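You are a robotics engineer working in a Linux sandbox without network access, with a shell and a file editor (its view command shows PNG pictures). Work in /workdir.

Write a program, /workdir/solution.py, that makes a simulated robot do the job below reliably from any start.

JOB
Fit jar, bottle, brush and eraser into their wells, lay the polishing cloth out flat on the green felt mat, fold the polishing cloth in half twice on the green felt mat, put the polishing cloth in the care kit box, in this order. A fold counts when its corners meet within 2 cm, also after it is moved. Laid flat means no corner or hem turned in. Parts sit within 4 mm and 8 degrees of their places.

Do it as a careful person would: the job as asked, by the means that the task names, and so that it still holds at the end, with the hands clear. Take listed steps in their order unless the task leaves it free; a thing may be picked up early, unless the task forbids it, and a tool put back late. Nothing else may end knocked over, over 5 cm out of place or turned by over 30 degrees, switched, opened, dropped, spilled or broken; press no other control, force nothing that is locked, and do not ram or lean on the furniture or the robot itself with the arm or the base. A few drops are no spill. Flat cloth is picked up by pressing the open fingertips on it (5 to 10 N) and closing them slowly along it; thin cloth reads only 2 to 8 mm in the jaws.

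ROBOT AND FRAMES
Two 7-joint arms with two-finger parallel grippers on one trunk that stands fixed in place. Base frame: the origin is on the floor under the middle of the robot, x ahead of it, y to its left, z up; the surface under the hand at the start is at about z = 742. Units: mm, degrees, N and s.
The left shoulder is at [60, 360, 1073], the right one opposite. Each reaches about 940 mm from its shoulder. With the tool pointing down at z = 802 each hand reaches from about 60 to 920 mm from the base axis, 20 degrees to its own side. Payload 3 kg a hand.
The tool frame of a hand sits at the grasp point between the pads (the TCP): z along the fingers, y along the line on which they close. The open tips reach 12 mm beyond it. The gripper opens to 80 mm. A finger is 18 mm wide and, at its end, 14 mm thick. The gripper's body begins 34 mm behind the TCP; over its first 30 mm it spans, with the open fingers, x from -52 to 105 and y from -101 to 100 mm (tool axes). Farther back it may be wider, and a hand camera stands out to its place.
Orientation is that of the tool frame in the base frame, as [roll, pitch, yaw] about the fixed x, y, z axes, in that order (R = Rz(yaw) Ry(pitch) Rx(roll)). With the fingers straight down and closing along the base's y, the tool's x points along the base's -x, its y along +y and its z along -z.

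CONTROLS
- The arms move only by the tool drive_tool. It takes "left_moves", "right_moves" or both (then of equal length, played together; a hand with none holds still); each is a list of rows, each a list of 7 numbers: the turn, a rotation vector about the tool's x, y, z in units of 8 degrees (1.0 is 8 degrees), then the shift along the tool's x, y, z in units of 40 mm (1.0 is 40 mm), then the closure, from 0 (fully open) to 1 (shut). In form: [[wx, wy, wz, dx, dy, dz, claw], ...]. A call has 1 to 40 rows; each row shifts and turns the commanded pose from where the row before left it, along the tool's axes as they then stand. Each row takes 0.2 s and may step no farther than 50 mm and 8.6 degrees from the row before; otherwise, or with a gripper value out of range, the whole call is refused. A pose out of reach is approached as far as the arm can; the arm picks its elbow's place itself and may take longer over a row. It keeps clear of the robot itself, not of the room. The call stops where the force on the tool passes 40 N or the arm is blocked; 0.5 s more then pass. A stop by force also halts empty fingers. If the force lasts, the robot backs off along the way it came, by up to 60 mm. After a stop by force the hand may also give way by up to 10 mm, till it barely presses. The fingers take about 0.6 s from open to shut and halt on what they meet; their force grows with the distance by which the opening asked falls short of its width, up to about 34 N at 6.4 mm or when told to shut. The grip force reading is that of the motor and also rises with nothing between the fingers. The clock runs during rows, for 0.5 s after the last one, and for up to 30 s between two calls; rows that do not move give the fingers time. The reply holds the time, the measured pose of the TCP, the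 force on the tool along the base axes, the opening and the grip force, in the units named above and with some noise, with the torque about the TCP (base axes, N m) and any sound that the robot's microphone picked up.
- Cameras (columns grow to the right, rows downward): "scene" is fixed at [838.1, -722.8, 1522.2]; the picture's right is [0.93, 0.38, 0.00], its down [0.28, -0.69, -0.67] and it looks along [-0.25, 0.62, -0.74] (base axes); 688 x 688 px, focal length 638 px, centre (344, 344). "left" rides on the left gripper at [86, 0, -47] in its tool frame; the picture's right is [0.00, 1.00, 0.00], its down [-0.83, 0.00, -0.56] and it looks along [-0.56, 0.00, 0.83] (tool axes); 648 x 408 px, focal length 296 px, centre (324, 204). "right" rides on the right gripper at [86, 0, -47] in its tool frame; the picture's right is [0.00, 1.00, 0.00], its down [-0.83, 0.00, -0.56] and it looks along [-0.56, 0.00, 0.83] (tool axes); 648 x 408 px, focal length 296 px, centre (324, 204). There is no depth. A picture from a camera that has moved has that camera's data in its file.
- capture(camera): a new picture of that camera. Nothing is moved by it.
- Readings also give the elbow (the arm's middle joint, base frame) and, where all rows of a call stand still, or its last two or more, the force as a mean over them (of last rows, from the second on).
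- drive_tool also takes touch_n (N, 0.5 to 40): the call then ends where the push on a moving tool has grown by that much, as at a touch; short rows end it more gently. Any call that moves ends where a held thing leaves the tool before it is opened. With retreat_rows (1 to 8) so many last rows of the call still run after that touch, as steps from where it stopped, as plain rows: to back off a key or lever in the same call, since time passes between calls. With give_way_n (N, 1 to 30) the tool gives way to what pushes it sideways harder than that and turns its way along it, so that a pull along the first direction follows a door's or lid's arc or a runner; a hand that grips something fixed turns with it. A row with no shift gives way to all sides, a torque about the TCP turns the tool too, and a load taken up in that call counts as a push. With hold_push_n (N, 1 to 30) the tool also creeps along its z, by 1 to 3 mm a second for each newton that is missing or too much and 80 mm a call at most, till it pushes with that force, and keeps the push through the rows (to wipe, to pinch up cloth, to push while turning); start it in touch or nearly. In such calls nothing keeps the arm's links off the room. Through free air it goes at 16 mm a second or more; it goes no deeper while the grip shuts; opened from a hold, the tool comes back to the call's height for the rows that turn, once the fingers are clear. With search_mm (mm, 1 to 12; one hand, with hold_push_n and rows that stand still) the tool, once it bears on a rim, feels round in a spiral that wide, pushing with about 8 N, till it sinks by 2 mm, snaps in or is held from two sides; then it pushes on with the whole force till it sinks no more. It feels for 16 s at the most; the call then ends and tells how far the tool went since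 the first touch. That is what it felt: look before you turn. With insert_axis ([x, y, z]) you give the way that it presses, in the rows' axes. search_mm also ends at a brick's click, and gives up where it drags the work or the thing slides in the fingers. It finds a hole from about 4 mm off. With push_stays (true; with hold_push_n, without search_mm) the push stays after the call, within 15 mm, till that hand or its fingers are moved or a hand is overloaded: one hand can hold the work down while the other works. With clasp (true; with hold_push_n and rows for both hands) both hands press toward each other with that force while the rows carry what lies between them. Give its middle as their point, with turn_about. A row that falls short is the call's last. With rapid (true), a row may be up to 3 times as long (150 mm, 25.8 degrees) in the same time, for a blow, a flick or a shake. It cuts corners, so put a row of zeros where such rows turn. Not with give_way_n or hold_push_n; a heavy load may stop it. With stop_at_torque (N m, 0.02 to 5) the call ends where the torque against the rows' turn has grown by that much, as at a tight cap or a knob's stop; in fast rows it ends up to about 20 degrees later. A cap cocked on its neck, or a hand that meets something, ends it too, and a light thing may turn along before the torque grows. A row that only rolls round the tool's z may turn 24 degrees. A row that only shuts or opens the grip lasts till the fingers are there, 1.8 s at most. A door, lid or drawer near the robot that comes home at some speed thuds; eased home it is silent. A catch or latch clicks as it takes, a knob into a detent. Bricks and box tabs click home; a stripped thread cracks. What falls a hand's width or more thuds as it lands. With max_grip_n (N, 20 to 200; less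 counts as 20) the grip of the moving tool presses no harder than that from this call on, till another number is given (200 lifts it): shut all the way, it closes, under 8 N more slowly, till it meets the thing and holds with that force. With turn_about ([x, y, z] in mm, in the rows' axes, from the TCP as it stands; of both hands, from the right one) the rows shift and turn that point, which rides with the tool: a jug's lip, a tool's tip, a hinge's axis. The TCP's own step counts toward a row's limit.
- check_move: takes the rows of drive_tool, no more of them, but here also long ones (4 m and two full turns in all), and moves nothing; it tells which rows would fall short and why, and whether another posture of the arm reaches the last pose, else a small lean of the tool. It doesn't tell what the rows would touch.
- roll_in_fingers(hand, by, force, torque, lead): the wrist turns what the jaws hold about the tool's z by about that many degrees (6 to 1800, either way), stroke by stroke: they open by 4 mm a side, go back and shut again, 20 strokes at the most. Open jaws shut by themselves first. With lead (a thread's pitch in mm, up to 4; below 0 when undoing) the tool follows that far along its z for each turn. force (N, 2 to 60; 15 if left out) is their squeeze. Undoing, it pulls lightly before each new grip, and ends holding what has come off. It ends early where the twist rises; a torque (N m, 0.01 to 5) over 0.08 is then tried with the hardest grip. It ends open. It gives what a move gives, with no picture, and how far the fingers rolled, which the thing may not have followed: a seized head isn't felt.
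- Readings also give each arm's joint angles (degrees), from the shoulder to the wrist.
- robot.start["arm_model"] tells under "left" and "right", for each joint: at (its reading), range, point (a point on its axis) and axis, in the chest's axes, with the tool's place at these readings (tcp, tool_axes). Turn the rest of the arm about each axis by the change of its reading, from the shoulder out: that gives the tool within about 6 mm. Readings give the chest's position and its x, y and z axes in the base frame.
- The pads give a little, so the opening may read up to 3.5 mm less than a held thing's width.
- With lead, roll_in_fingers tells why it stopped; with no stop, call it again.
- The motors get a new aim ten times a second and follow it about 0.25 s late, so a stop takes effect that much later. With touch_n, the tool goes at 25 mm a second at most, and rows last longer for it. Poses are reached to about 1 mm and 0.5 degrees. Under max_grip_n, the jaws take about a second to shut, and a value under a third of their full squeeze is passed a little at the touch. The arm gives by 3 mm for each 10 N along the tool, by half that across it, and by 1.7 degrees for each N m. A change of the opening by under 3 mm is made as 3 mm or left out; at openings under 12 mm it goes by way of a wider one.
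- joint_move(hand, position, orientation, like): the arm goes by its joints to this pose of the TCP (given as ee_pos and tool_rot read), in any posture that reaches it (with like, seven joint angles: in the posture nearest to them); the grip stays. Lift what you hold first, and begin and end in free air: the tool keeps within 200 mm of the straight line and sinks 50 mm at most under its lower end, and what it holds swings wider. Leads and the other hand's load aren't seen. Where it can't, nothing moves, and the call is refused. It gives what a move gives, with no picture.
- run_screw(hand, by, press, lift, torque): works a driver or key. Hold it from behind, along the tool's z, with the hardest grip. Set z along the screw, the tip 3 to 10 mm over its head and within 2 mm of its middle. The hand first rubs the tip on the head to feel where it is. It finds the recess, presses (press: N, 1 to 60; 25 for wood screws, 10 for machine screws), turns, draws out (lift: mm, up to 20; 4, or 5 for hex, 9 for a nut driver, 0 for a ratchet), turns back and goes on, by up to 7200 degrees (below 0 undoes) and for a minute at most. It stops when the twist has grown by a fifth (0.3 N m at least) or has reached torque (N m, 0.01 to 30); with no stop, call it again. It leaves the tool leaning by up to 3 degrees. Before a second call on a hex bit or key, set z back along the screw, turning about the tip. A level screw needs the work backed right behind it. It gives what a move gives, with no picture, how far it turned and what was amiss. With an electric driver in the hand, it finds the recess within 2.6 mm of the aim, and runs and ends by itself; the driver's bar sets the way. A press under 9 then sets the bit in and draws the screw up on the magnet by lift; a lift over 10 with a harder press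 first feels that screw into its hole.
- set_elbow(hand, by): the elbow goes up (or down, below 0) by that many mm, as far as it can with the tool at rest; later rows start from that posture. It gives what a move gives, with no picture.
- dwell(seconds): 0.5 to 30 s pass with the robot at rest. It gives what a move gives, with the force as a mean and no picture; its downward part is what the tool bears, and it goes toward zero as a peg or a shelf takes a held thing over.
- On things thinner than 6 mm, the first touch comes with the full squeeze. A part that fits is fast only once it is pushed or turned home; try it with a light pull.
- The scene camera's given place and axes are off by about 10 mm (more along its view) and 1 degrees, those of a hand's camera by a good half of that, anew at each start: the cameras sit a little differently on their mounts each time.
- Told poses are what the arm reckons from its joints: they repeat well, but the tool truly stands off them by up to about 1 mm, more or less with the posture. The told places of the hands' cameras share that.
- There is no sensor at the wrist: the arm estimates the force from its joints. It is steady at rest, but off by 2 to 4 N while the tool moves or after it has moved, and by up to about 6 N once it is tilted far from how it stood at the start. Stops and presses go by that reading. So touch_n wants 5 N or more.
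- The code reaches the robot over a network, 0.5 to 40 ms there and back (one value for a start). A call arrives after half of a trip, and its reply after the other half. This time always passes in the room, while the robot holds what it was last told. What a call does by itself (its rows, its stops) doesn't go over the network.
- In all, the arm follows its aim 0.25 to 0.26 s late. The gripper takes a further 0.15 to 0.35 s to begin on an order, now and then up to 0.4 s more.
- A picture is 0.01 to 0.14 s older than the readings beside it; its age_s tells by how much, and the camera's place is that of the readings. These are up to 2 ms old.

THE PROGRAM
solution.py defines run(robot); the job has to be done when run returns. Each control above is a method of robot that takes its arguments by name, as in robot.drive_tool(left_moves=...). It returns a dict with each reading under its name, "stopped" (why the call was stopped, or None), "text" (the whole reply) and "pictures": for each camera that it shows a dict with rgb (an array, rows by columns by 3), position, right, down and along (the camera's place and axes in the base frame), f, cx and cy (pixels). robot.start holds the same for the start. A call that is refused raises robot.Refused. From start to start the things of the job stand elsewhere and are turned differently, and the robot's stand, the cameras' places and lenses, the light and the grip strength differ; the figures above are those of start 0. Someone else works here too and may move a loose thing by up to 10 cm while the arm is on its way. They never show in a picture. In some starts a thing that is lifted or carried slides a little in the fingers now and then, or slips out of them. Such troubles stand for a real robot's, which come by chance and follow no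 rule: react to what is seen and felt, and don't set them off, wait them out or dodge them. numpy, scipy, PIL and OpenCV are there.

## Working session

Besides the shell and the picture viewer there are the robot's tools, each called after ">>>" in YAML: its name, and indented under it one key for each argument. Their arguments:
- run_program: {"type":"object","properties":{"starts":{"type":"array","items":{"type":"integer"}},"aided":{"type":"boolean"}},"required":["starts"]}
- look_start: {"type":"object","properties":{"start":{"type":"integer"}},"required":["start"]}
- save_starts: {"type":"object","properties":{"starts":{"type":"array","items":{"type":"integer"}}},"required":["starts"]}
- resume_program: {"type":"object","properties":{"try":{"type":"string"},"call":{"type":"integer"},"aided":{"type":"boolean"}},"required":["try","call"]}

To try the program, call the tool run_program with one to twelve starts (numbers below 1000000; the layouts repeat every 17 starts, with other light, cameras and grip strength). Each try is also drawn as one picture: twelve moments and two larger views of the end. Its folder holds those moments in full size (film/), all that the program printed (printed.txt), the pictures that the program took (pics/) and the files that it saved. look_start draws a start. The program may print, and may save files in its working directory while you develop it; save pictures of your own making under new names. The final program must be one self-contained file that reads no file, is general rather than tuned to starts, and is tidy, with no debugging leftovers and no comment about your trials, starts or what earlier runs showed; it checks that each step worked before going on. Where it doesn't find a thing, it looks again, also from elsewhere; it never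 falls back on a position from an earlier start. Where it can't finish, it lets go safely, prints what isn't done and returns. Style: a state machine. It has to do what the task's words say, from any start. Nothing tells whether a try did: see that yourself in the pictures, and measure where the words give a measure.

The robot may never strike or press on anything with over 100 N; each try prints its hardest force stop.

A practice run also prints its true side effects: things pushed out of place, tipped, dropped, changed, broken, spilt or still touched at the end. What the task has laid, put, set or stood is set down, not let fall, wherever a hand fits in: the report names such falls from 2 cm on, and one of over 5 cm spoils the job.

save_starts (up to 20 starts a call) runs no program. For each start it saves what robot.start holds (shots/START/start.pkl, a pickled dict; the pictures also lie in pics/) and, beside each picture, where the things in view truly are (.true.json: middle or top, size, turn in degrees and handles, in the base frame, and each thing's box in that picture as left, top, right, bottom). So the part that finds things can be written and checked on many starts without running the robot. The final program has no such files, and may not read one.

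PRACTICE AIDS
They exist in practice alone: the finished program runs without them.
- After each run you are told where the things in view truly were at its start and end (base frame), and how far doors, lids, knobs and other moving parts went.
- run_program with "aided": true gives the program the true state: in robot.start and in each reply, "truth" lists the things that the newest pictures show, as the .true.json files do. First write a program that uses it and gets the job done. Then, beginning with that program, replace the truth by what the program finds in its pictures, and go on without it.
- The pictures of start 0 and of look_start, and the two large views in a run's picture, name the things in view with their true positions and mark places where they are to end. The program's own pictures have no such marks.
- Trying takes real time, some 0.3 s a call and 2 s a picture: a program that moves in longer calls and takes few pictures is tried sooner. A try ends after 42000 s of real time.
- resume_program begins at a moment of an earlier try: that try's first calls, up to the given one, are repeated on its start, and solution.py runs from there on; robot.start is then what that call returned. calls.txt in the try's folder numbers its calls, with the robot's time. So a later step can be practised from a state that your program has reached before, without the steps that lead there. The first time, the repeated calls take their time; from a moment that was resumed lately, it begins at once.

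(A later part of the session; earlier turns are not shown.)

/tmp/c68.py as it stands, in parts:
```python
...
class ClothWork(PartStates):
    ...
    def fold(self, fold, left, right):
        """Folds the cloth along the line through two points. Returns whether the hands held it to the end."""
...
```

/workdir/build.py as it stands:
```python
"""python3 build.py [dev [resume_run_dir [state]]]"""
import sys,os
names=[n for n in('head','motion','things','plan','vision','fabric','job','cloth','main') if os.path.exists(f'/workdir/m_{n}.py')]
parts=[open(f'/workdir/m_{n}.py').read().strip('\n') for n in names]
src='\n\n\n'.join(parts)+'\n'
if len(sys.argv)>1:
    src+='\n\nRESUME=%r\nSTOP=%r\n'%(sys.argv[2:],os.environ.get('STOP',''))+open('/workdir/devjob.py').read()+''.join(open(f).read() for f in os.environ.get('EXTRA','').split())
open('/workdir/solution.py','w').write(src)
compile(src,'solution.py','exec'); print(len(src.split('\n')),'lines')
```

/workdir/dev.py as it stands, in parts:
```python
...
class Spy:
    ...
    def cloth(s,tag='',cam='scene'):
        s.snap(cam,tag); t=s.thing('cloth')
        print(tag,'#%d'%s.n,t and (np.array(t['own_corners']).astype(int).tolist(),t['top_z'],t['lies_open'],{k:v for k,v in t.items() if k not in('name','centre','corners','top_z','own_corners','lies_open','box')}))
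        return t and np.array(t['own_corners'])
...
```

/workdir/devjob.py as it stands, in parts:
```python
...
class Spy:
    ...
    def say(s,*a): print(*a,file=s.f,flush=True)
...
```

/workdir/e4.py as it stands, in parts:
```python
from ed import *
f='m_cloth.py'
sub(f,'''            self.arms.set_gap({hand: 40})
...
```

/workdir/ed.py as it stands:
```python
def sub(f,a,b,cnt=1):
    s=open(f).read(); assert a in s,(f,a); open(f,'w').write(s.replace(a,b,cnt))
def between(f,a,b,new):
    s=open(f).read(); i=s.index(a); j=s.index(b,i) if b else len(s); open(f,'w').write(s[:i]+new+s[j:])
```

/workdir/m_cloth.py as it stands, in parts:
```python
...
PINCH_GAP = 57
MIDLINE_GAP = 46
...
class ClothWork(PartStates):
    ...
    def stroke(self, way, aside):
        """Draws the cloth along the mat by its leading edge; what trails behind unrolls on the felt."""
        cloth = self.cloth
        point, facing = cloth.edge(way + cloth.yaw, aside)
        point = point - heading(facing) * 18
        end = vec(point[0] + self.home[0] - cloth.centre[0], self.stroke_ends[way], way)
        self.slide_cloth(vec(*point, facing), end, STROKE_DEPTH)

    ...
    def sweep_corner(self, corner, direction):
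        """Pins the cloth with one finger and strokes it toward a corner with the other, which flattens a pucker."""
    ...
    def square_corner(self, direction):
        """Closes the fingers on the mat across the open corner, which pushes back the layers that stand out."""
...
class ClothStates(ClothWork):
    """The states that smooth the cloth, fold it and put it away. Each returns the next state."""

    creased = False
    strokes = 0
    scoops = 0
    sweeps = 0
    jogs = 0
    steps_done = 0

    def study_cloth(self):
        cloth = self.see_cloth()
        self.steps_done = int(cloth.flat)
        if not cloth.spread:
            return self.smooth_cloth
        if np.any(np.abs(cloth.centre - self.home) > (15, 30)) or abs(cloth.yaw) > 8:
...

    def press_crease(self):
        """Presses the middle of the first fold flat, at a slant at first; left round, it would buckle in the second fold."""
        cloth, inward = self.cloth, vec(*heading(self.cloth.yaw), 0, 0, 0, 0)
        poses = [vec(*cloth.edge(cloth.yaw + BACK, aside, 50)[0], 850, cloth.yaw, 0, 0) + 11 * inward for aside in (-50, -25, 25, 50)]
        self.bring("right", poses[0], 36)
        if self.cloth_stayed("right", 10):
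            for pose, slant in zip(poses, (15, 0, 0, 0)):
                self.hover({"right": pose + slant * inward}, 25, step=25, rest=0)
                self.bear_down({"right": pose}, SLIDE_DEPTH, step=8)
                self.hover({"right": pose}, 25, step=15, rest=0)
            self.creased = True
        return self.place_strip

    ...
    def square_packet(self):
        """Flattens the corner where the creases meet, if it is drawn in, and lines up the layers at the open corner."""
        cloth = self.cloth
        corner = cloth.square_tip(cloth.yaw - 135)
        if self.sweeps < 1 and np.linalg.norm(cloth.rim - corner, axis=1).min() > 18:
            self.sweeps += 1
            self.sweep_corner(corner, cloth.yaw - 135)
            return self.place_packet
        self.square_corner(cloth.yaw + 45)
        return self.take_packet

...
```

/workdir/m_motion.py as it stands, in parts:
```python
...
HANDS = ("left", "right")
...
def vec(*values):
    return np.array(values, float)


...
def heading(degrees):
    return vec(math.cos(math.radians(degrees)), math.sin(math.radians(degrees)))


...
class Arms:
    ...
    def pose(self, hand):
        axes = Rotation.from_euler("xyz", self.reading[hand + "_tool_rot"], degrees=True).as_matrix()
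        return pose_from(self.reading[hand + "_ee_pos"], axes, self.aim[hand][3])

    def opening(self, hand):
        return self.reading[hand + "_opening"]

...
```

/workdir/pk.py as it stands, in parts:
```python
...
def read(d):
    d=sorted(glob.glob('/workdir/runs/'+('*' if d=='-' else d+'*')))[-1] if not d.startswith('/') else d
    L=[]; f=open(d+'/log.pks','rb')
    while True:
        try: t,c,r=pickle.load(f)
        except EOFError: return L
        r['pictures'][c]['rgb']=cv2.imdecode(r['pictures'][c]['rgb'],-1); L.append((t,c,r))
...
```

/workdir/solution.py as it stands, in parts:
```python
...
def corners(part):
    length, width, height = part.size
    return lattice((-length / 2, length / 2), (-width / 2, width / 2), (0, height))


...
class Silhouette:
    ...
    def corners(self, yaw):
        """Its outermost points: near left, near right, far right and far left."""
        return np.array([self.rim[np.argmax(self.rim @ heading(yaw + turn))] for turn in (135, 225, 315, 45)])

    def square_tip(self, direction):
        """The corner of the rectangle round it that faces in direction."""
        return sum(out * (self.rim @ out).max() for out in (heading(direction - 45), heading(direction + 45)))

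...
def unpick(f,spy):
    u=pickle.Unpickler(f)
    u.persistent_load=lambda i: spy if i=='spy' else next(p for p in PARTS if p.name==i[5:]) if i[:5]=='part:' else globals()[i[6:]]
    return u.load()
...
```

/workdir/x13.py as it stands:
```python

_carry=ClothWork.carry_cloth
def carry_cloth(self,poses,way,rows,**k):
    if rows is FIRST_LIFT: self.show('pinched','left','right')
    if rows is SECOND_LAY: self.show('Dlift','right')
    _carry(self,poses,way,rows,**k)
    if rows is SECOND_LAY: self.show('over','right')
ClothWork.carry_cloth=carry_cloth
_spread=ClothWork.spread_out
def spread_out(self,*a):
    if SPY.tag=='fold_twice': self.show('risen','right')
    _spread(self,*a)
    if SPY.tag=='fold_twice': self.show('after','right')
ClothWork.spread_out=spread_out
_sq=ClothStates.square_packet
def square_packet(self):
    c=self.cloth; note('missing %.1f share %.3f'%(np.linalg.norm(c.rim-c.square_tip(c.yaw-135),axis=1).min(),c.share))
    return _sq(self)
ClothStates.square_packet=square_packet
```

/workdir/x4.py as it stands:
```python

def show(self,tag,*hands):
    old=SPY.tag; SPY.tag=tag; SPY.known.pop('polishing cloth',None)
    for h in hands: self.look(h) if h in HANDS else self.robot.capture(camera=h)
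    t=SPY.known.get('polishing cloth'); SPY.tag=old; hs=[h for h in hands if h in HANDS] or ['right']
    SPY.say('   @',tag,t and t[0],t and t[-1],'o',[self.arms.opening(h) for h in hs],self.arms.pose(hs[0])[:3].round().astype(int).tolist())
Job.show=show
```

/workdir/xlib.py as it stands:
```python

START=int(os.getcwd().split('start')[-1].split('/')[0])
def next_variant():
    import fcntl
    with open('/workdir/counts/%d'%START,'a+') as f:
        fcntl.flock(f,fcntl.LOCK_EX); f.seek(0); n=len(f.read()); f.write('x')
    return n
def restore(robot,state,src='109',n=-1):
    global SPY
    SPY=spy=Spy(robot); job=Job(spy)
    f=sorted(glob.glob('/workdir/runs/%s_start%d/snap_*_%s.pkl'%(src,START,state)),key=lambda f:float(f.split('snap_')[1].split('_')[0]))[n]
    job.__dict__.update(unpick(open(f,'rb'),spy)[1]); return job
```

View /workdir/v/a.jpg

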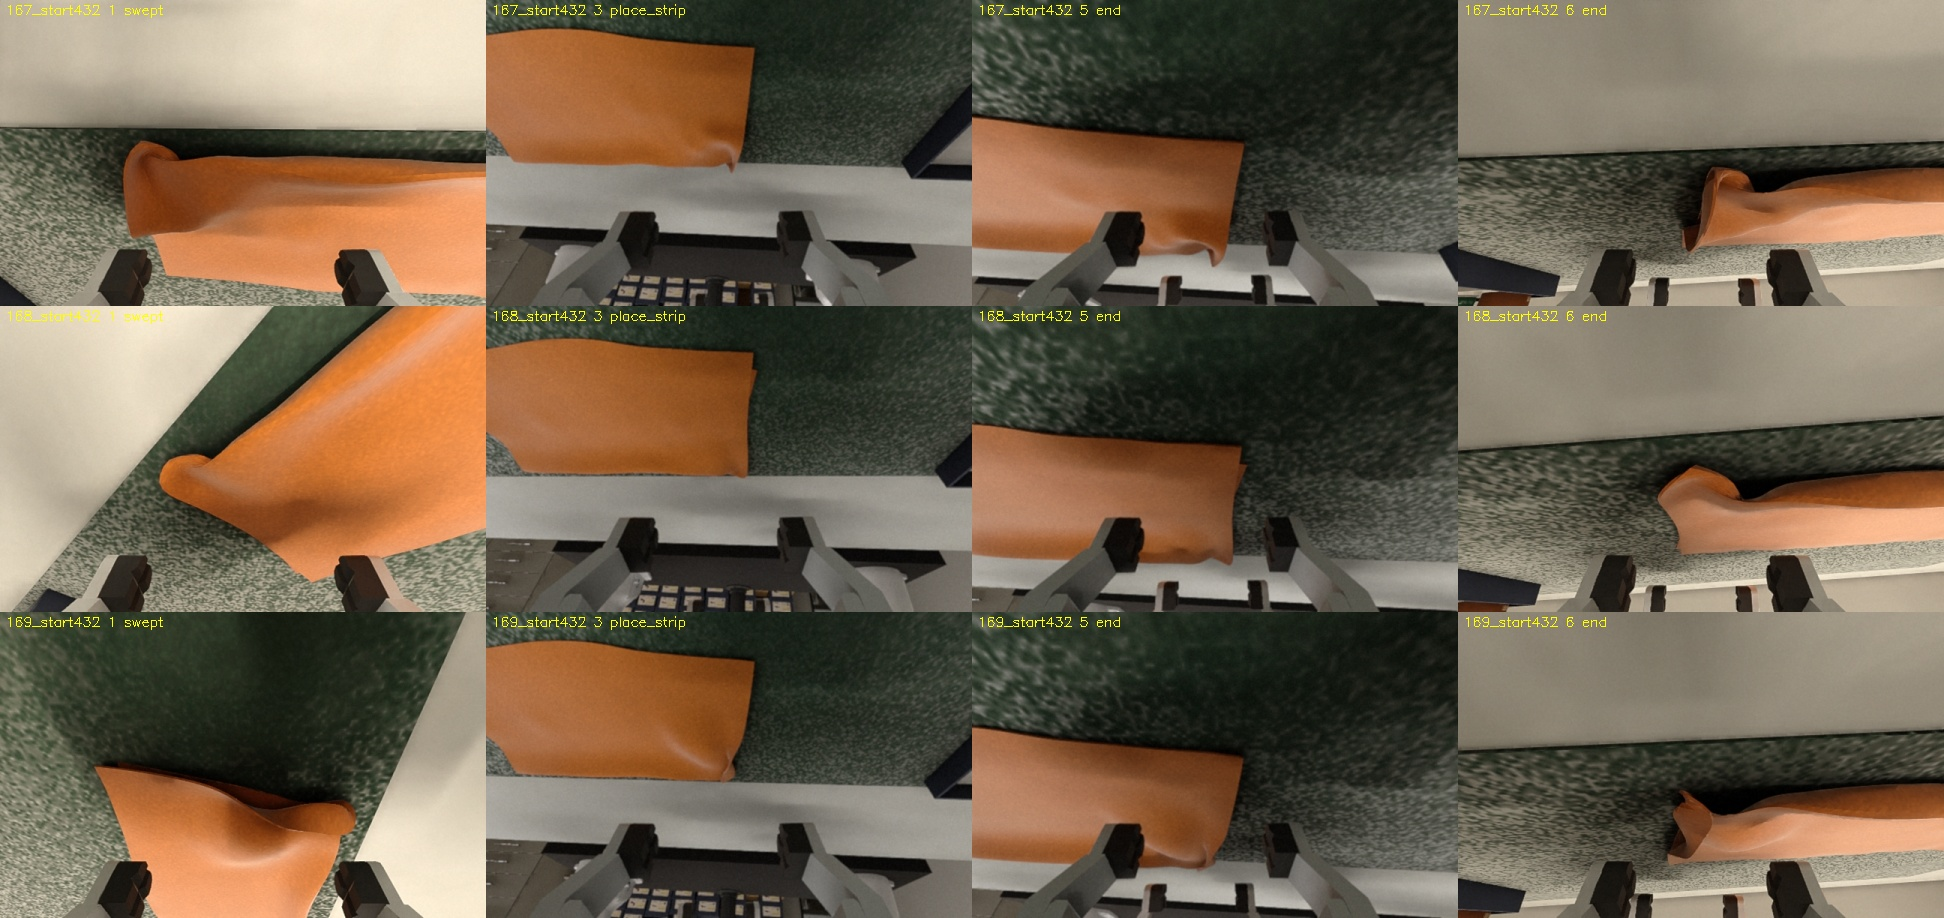

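```bash
cd /workdir && EXTRA="x4.py x13.py" python3 build.py dev && cat > ms.py <<'E'
import sys,glob,re
exec(open('/workdir/solution.py').read())
rows=[]
for r in sys.argv[1:]:
  for d in sorted(glob.glob('/workdir/runs/'+r+'*')):
    f=sorted(glob.glob(d+'/snap_*_press_crease.pkl') or glob.glob(d+'/snap_*_fold_twice.pkl'),key=lambda f:float(f.split('snap_')[1].split('_')[0]))
    if not f: continue
    c=unpick(open(f[0],'rb'),None)[1]['cloth']; y=c.yaw
    miss=[np.linalg.norm(c.rim-c.square_tip(y+a),axis=1).min() for a in(-135,-45,45,135)]
    nl,nr,fr,fl=c.corners(y)
    rows.append((d.split('/')[-1],*miss,np.linalg.norm(nr-fr),np.linalg.norm(nr-nl)))
A=np.array([r[1:] for r in rows]); print(len(A),np.percentile(A,[5,50,95],axis=0).round(1))
for r in rows:
    if r[1]>9 or r[2]>9 or r[5]<146 or r[6]<305: print(r[0],np.round(r[1:],1))
E
python3 ms.py 109_ 133_ 135_ 136_ 142_ 148_ 151_ 166_
```

```text
2035 lines
95 [[  1.9  11.4   9.3   2.7 148.1 307.2]
 [  3.2  12.3  11.4   5.  152.  313. ]
 [  4.6  13.8  15.4   7.9 155.  315.1]]
109_start1002 [  2.3  11.2  11.1   4.2 154.  312.1]
109_start1004 [  3.2  12.7  10.8   4.7 150.  313.3]
109_start1006 [  3.2  12.    9.8   5.  150.2 312. ]
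109_start315 [  2.   11.6  15.4   9.9 152.  307.2]
109_start316 [  3.8  13.9  12.8   5.5 151.  315.2]
109_start317 [  3.2  11.3   9.8   5.  152.2 312. ]
109_start318 [  3.3  12.8  10.    3.9 150.2 314. ]
109_start319 [  3.6  12.   10.2   2.2 152.4 314. ]
109_start320 [ 16.2  29.6   8.4   1.6 121.1 303. ]
109_start321 [  1.8  12.   14.1   6.9 154.  312.1]
109_start322 [  1.9  11.4  11.7   5.5 154.  313.1]
109_start323 [  3.8  12.4  12.1   5.6 150.  311.2]
133_start332 [  2.4  12.1  15.3   9.6 152.  307.1]
133_start333 [  3.   12.2  13.2   8.1 153.  313.6]
133_start334 [  1.4  11.3   8.5   4.5 153.3 312. ]
133_start335 [  2.3  12.8  11.    4.6 152.  312.6]
133_start336 [  3.8  12.1  10.7   4.2 150.1 313. ]
133_start338 [  2.1  12.2  11.9   4.7 153.  313.2]
133_start339 [  4.   11.4  11.9   5.9 148.  314. ]
133_start340 [  2.3  12.1  12.2   5.9 154.3 310. ]
133_start341 [  3.5  12.7  13.3   6.8 152.  313.3]
133_start342 [  2.8  11.7  11.    4.9 152.  312.5]
133_start343 [  3.7  12.1  12.7   7.2 150.1 313. ]
135_start344 [  4.2  13.5  10.8   5.  147.3 314. ]
135_start345 [  3.7  12.3  10.9   5.5 151.  312.1]
135_start346 [  3.2  12.3  13.2   6.8 155.  311.2]
135_start347 [  2.7  12.2  13.4   6.9 152.  311.2]
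135_start348 [  4.2  13.5  10.3   3.6 151.4 317. ]
135_start349 [  1.7  11.6  14.    7.9 152.  306.1]
135_start350 [  2.4  12.1  10.4   5.2 153.1 314. ]
135_start351 [  3.7  13.2  10.4   4.7 150.  313.2]
135_start352 [  4.7  12.9  12.5   6.  147.  313.5]
135_start353 [  4.1  12.1  12.1   4.1 150.2 312. ]
135_start354 [  2.4  12.1  15.4   6.4 155.  308. ]
135_start355 [  2.8  12.9  11.2   5.4 150.3 313.1]
136_start356 [  3.9  11.5  10.6   4.6 151.  314.1]
136_start357 [  3.4  11.7  10.1   4.8 150.  311.2]
136_start358 [  3.   12.9  11.2   5.  153.1 313. ]
136_start359 [  3.3  11.8  11.4   6.2 153.1 311.6]
136_start360 [  2.8  11.1  13.2   8.2 150.2 310.1]
136_start361 [  3.7  13.5   9.5   2.5 151.1 313. ]
136_start362 [  2.1  11.3  12.6   6.3 152.  310.5]
136_start363 [  2.5  12.3  12.    4.6 153.  312.1]
136_start364 [  3.2  13.   11.4   5.5 151.  314.1]
136_start365 [  4.4  13.5   9.7   3.2 148.1 314. ]
136_start366 [  2.4  12.7  15.9   9.1 152.  308.4]
136_start367 [  4.3  13.7  13.3   5.  149.  314.3]
142_start368 [  1.6  11.5  10.2   5.3 154.4 311. ]
142_start369 [  4.6  12.1  10.1   5.  149.1 312. ]
142_start370 [  4.2  14.1  10.3   2.8 151.6 318. ]
142_start371 [  3.7  12.1  16.5   7.2 150.1 308.3]
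142_start372 [  2.1  12.2  12.    5.8 152.  313.1]
142_start373 [  4.   11.6  12.6   5.5 150.  313.1]
142_start374 [  3.7  11.5  12.    5.5 149.  314. ]
142_start375 [  2.1  12.3  12.7   5.5 152.  314.1]
142_start376 [  2.4  11.4  11.4   6.8 152.1 313. ]
142_start377 [  1.8  11.5  11.6   5.9 153.  309. ]
142_start378 [  2.3  12.7  13.3   5.9 153.1 310.7]
142_start379 [  3.5  12.9  10.7   6.4 153.  311.4]
148_start380 [  2.3  12.1  13.6   5.4 152.  311. ]
148_start381 [  3.8  12.2   9.6   4.2 151.1 312. ]
148_start382 [  3.6  12.1   9.4   3.2 150.3 314. ]
148_start383 [  2.3  11.6  16.3   6.2 154.1 306.4]
148_start384 [  2.2  11.4  13.1   7.7 153.2 311. ]
148_start395 [  2.7  12.3  11.3   4.7 151.1 312.6]
148_start396 [  3.9  12.   10.4   4.7 150.  314.1]
148_start398 [  3.2  12.6  11.1   5.1 150.  314.6]
148_start399 [  2.1  12.8   9.1   3.9 152.2 316. ]
148_start400 [  2.8  12.7  14.1   5.3 154.1 307.5]
148_start401 [  2.3  12.8  12.9   5.6 155.2 312. ]
148_start412 [  2.4  12.5  11.1   4.2 153.  313.4]
151_start414 [  2.1  13.5  12.8   3.6 153.  313.3]
151_start415 [  4.6  12.8  10.8   5.3 151.2 314. ]
151_start416 [  2.2  11.4   9.5   3.2 155.3 317. ]
151_start417 [  9.9  18.8   7.9   2.7 136.2 307.3]
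151_start418 [  2.9  12.3  11.6   6.  152.5 313.2]
151_start419 [  3.1  12.2   9.8   3.3 150.3 313.1]
151_start420 [  3.6  12.8  10.1   3.9 152.1 313. ]
151_start421 [  4.4  13.6  10.2   4.1 150.6 315.1]
151_start422 [  3.5  12.3  14.3   5.5 150.1 309.2]
151_start423 [  2.3  12.2  11.8   5.  153.1 312. ]
151_start429 [  3.6  13.5  12.3   5.  149.1 315. ]
151_start430 [  4.4  12.2  11.2   4.6 149.1 313. ]
166_start431 [  5.2  13.6  12.2   4.2 149.  314.5]
166_start432 [ 15.8  14.6  10.3   2.2 149.  297.2]
166_start433 [  3.7  13.    8.2   3.7 153.2 315. ]
166_start434 [  2.2  12.4  17.6   6.3 155.  309.3]
166_start435 [  3.7  12.1  11.6   5.4 149.1 313. ]
166_start436 [  3.8  12.8  10.9   4.7 152.1 314. ]
166_start437 [  2.3  13.5   9.5   2.7 151.2 315. ]
166_start438 [  2.9  13.5  10.1   3.7 150.2 313. ]
166_start439 [  3.   11.5  13.1   6.4 155.  309.1]
166_start440 [  2.3  11.5  12.4   6.1 152.2 313. ]
166_start441 [  3.6  12.9  11.7   4.1 150.1 315. ]
166_start442 [  3.5  13.8  10.6   4.6 151.1 313.1]
```

```bash
cd /workdir && python3 - <<'E'
from ed import *
f='m_cloth.py'
sub(f,'''    def press_crease(self):
        """Presses the middle of the first fold flat, at a slant at first; left round, it would buckle in the second fold."""
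''','''    def mend_corner(self, limit, beyond=0):
        """Sweeps the near right corner out, once after each fold, if it is drawn in by over limit. Returns whether it was."""
        direction = self.cloth.yaw - 135
        corner = self.cloth.square_tip(direction)
        if self.swept_at == self.steps_done or np.linalg.norm(self.cloth.rim - corner, axis=1).min() < limit:
            return False
        self.swept_at = self.steps_done
        self.sweep_corner(corner + beyond * heading(direction), direction)
        return True

    def press_crease(self):
        """Presses the middle of the first fold flat, at a slant at first; left round, it would buckle in the second fold."""
        if self.mend_corner(8, 10):
            return self.place_strip
''')
between(f,'''        cloth = self.cloth
        corner = cloth.square_tip(cloth.yaw - 135)''','''        return self.take_packet''','''        if self.mend_corner(18):
            return self.place_packet
        self.square_corner(self.cloth.yaw + 45)
''')
sub(f,'    sweeps = 0\n','')
sub(f,'    creased = False\n','    creased = False\n    swept_at = None\n')
E
cat > x31.py <<'E'

def run(robot):
    V=next_variant(); print('variant',V)
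    if START==320:
        self=restore(robot,'fold_once','109',0); self.arms.reading=robot.start
        for h in HANDS: self.arms.aim[h]=self.arms.pose(h); self.arms.gap[h]=self.arms.opening(h)
        self.cloth.centre=vec(592,90); state=self.place_strip
    else:
        self=restore(robot,'press_crease',{432:'166',417:'151'}[START],0); self.arms.reading=robot.start; state=self.press_crease
    for k in range(16):
        if not state or state==self.take_packet: break
        SPY.tag=state.__name__; SPY.say('== '+SPY.tag); print(SPY.tag,end=' '); state=state()
    self.show('end','right')
E
rm -rf counts; mkdir counts; EXTRA="x4.py x13.py xlib.py x31.py" python3 build.py dev; awk '$2+0>=236 && $2+0<=246' runs/153_start320/calls.txt
```

```text
2068 lines
181 236.2 s drive_tool
182 237.3 s drive_tool
183 238.4 s drive_tool
184 239.2 s drive_tool
185 242.1 s drive_tool
186 242.8 s drive_tool
187 245.7 s drive_tool
188 245.8 s capture
```

>>> resume_program:
  try: "166_start432"
  call: 177
  aided: true

```text
start 432: the program ran to its end; ended at 456 s after 145 calls; force stops 0; side effects: none; picture: runs/170_start432/film.png
truly, at the start (base frame, mm): shoe cream jar middle [579.0, 15.0, 763.0], turned 118.0 degrees; sole wash bottle middle [666.0, -115.0, 788.0], turned -130.0 degrees; polish brush middle [592.0, -186.0, 760.0], turned 101.0 degrees; suede eraser middle [764.0, -23.0, 758.0], turned 144.0 degrees; polishing cloth middle [734.0, 223.0, 753.0], its own corners [[631.0, 314.0, 744.0], [555.0, 206.0, 743.0], [839.0, 164.0, 743.0], [907.0, 258.0, 749.0]], 39% lying open; green felt mat top [710.0, -65.0, 742.0], turned 90.0 degrees; care kit box top [616.0, -370.0, 746.0], turned -90.0 degrees; care kit box middle [655.0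, -370.0, 755.0], turned -90.0 degrees; number one cube middle [580.0, 490.0, 754.0], turned -96.0 degrees; harbour style block middle [642.0, 495.0, 754.0], turned -87.0 degrees
truly, at the end (base frame, mm): shoe cream jar middle [757.0, -304.0, 771.0], turned 118.0 degrees; sole wash bottle middle [757.0, -362.0, 796.0], turned -130.0 degrees; polish brush middle [774.0, -427.0, 768.0], turned 90.0 degrees; suede eraser middle [735.0, -428.0, 766.0], turned 90.0 degrees; polishing cloth middle [612.0, -49.0, 746.0], its own corners [[685.0, 19.0, 743.0], [674.0, 19.0, 755.0], [683.0, 23.0, 746.0], [684.0, 18.0, 745.0]], 27% lying open; green felt mat top [710.0, -65.0, 742.0], turned 90.0 degrees; care kit box top [616.0, -370.0, 746.0], turned -90.0 degrees; care kit box middle [655.0, -370.0, 755.0], turned -90.0 degrees
variant 0
press_crease place_strip press_crease place_strip fold_twice smooth_strip place_strip fold_twice place_packet place_packet square_packet
```

>>> resume_program:
  try: "151_start417"
  call: 181
  aided: true

```text
start 417: the program ran to its end; ended at 586 s after 234 calls; force stops 1, the hardest at 50 N; side effects: none; picture: runs/171_start417/film.png
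truly, at the start (base frame, mm): shoe cream jar middle [517.0, 16.0, 763.0], turned 84.0 degrees; sole wash bottle middle [618.0, -121.0, 788.0], turned 137.0 degrees; polish brush middle [494.0, -106.0, 760.0], turned -112.0 degrees; suede eraser middle [749.0, -63.0, 758.0], turned -34.0 degrees; polishing cloth middle [725.0, 167.0, 753.0], its own corners [[631.0, 264.0, 744.0], [546.0, 163.0, 743.0], [826.0, 99.0, 743.0], [900.0, 189.0, 748.0]], 39% lying open; green felt mat top [710.0, -115.0, 742.0], turned 90.0 degrees; care kit box top [616.0, -420.0, 746.0], turned -90.0 degrees; care kit box middle [655.0, -420.0, 755.0], turned -90.0 degrees; number one cube middle [580.0, 440.0, 754.0], turned -96.0 degrees
truly, at the end (base frame, mm): shoe cream jar middle [758.0, -354.0, 771.0], turned 84.0 degrees; sole wash bottle middle [758.0, -412.0, 796.0], turned 137.0 degrees; polish brush middle [773.0, -479.0, 768.0], turned -90.0 degrees; suede eraser middle [735.0, -478.0, 766.0], turned -90.0 degrees; polishing cloth middle [611.0, -102.0, 748.0], its own corners [[681.0, -26.0, 743.0], [681.0, -45.0, 747.0], [675.0, -22.0, 747.0], [688.0, -39.0, 744.0]], 28% lying open; green felt mat top [710.0, -115.0, 742.0], turned 90.0 degrees; care kit box top [616.0, -420.0, 746.0], turned -90.0 degrees; care kit box middle [655.0, -420.0, 755.0], turned -90.0 degrees
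variant 0
press_crease place_strip place_strip press_crease place_strip fold_twice smooth_strip place_strip fold_twice smooth_strip place_strip fold_twice smooth_strip place_strip fold_twice place_packet
```

```bash
cd /workdir; ls runs | tail -4; diff old_cloth14.txt m_cloth.py; grep -E "^==|> cloth" runs/171_start417/trace.txt | cut -c1-200; python3 rep.py 171_ 170_ | cut -c1-250
```

```text
168_start432
169_start432
170_start432
171_start417
7a8
> MIDLINE_GAP = 46
255a257
>     swept_at = None
258d259
<     sweeps = 0
310,312c311,313
<         poses = {"left": vec(*left + 35 * heading(yaw), MAT_Z + 45, yaw, 0, 0),
<                  "right": vec(*right - 35 * heading(yaw), MAT_Z + 45, yaw + 180, 0, 0)}
<         if not self.bring_both(poses, PINCH_GAP):
---
>         poses = {"left": vec(*left + 28 * heading(yaw), MAT_Z + 45, yaw, 0, 0),
>                  "right": vec(*right - 28 * heading(yaw), MAT_Z + 45, yaw + 180, 0, 0)}
>         if not self.bring_both(poses, MIDLINE_GAP):
337a339,348
>     def mend_corner(self, limit, beyond=0):
>         """Sweeps the near right corner out, once after each fold, if it is drawn in by over limit. Returns whether it was."""
>         direction = self.cloth.yaw - 135
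>         corner = self.cloth.square_tip(direction)
>         if self.swept_at == self.steps_done or np.linalg.norm(self.cloth.rim - corner, axis=1).min() < limit:
>             return False
>         self.swept_at = self.steps_done
>         self.sweep_corner(corner + beyond * heading(direction), direction)
>         return True
> 
339a351,352
>         if self.mend_corner(8, 10):
>             return self.place_strip
427,431c440
<         cloth = self.cloth
<         corner = cloth.square_tip(cloth.yaw - 135)
<         if self.sweeps < 1 and np.linalg.norm(cloth.rim - corner, axis=1).min() > 18:
<             self.sweeps += 1
<             self.sweep_corner(corner, cloth.yaw - 135)
---
>         if self.mend_corner(18):
433c442
<         self.square_corner(cloth.yaw + 45)
---
>         self.square_corner(self.cloth.yaw + 45)
== press_crease
== place_strip
   > cloth share 0.523 yaw -4.3 [593.  99.] [[526, 257], [502, -48], [648, -60], [673, 247]] [306, 146, 308, 147, 340, 341] TRUE ([300, 11, 302, 7, 308, 295], (0.52, 761.0))
== place_strip
   > cloth share 0.526 yaw 0.2 [584. 125.] [[504, 278], [506, -29], [651, -30], [651, 282]] [307, 145, 312, 147, 341, 343] TRUE ([302, 11, 303, 8, 310, 295], (0.51, 760.0))
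== press_crease
== place_strip
   > cloth share 0.534 yaw 0.2 [584. 126.] [[505, 277], [506, -29], [652, -29], [652, 282]] [306, 146, 311, 147, 339, 344] TRUE ([302, 11, 304, 7, 310, 296], (0.51, 754.0))
== fold_twice
== smooth_strip
   > cloth share 0.501 yaw 1.5 [583. 133.] [[504, 274], [515, -19], [659, -10], [652, 279]] [293, 144, 289, 148, 324, 328] TRUE ([288, 14, 269, 8, 276, 281], (0.49, 764.0))
   > cloth share 0.535 yaw 0.0 [591.  45.] [[513, 199], [516, -113], [658, -111], [659, 205]] [312, 142, 316, 146, 342, 349] TRUE ([303, 14, 307, 9, 315, 295], (0.53, 758.0))
== place_strip
   > cloth share 0.538 yaw 0.8 [592. 105.] [[512, 256], [519, -55], [662, -49], [659, 266]] [311, 143, 315, 147, 340, 350] TRUE ([304, 14, 307, 9, 315, 296], (0.53, 756.0))
== fold_twice
== smooth_strip
   > cloth share 0.507 yaw 1.2 [592. 109.] [[513, 251], [525, -43], [667, -35], [660, 258]] [294, 142, 293, 147, 325, 330] TRUE ([282, 19, 289, 9, 297, 274], (0.49, 763.0))
   > cloth share 0.534 yaw -1.0 [594.  49.] [[520, 206], [516, -103], [656, -112], [666, 207]] [309, 140, 319, 146, 346, 344] TRUE ([299, 22, 308, 12, 319, 288], (0.52, 758.0))
== place_strip
   > cloth share 0.536 yaw 0.3 [593. 105.] [[514, 257], [518, -51], [660, -52], [660, 265]] [308, 142, 317, 146, 342, 346] TRUE ([298, 23, 308, 12, 318, 288], (0.52, 756.0))
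== fold_twice
== smooth_strip
   > cloth share 0.510 yaw 0.0 [594. 109.] [[516, 253], [523, -45], [663, -38], [664, 258]] [298, 140, 296, 148, 326, 334] TRUE ([288, 18, 288, 14, 300, 276], (0.49, 765.0))
   > cloth share 0.533 yaw -1.3 [594.  51.] [[520, 207], [512, -102], [655, -110], [666, 208]] [309, 143, 318, 146, 345, 346] TRUE ([303, 17, 307, 14, 319, 291], (0.52, 758.0))
== place_strip
   > cloth share 0.535 yaw 0.0 [592. 106.] [[515, 260], [516, -51], [657, -53], [660, 266]] [311, 141, 319, 145, 344, 348] TRUE ([304, 17, 307, 13, 319, 292], (0.52, 757.0))
== fold_twice
== place_packet
   > cloth share 0.271 yaw -1.5 [593. 202.] [[521, 286], [516, 129], [670, 125], [664, 275]] [157, 154, 150, 143, 219, 208] TRUE ([21, 26, 21, 15, 7, 11], (0.27, 770.0))
417 585s t0 i0 press_crease ps ps press_crease ps F2 smooth_strip ps F2 smooth_strip ps F2 smooth_strip ps F2 pp |  | f1 7/10 13/16 | 2.9/3.8 2.6/3.5 4.2/3.5 4.8/3.2 | pp23 | F2#200  
432 455s t0 i0 press_crease ps press_crease ps F2 smooth_strip ps F2 pp pp sq |  | f1 9/15 5/15 | 5.1/2.1 5.3/4.6 | pp20 sq16 |  
```

```bash
cd /workdir && cp m_cloth.py old_cloth15.txt && python3 - <<'E'
from ed import *
f='m_cloth.py'
sub(f,'MIDLINE_GAP = 46\n','')
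sub(f,'left + 28 * heading(yaw)','left + 35 * heading(yaw)')
sub(f,'right - 28 * heading(yaw)','right - 35 * heading(yaw)')
sub(f,'poses, MIDLINE_GAP','poses, PINCH_GAP')
E
python3 build.py; grep -nE "open\(|pickle|truth|SPY|glob|os\.|import |print\(|sleep|trial|start [0-9]|debug|TODO" solution.py; python3 - <<'E'
import ast,re
src=open('/workdir/solution.py').read(); t=ast.parse(src)
names=[n.name for n in ast.walk(t) if isinstance(n,(ast.FunctionDef,ast.ClassDef))]
names+=[x.id for n in t.body if isinstance(n,ast.Assign) for tg in n.targets for x in ast.walk(tg) if isinstance(x,ast.Name)]
names+=[a.asname or a.name for n in t.body if isinstance(n,(ast.Import,ast.ImportFrom)) for a in n.names]
print('unused',[n for n in set(names) if len(re.findall(r'\b'+n+r'\b',src))<2])
print('longest line',max(map(len,src.split('\n'))))
ns={}; exec(src,ns); print('loads', 'run' in ns)
E
grep -n "#" solution.py | grep -v -- "-----" ; sed -n 1,16p solution.py
```

```text
1940 lines
1:import math
2:from collections import Counter
3:from contextlib import suppress
4:from copy import copy
5:from dataclasses import dataclass
6:from functools import cache, cached_property
7:from itertools import product, takewhile
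9:import cv2
10:import numpy as np
11:from scipy import ndimage
12:from scipy.optimize import least_squares
13:from scipy.spatial.transform import Rotation
1921:            print(f"Stopped: {reason}.")
1923:        print("Not done: " + ", ".join(undone) + "." if undone else "Done.")
unused ['__matmul__', '__call__']
longest line 148
loads True
17:# Poses and motion
18:#
19:# A pose is [x, y, z, yaw, pitch, roll]. All zero angles: fingers down, closing
20:# along the base's y, camera on the robot's side. Pitch swings the fingertips
21:# away from the camera, roll swings them to the left.
199:# The things of the job
287:# Room for the hand
470:# Pictures
552:# Finding things by their colours
640:# Measuring things by their edges
736:# The looks of the parts
888:# The looks of the cloth
999:# The job
1386:# The cloth
1408:# How far the fingertips are aimed below the face of flat cloth; the arm gives, with about 2 N for each mm.
1416:# The ways of both hands with the cloth: how far along (the second fold's as a share of its way) and how high.
import math
from collections import Counter
from contextlib import suppress
from copy import copy
from dataclasses import dataclass
from functools import cache, cached_property
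from itertools import product, takewhile

import cv2
import numpy as np
from scipy import ndimage
from scipy.optimize import least_squares
from scipy.spatial.transform import Rotation


# ---------------------------------------------------------------------------
```

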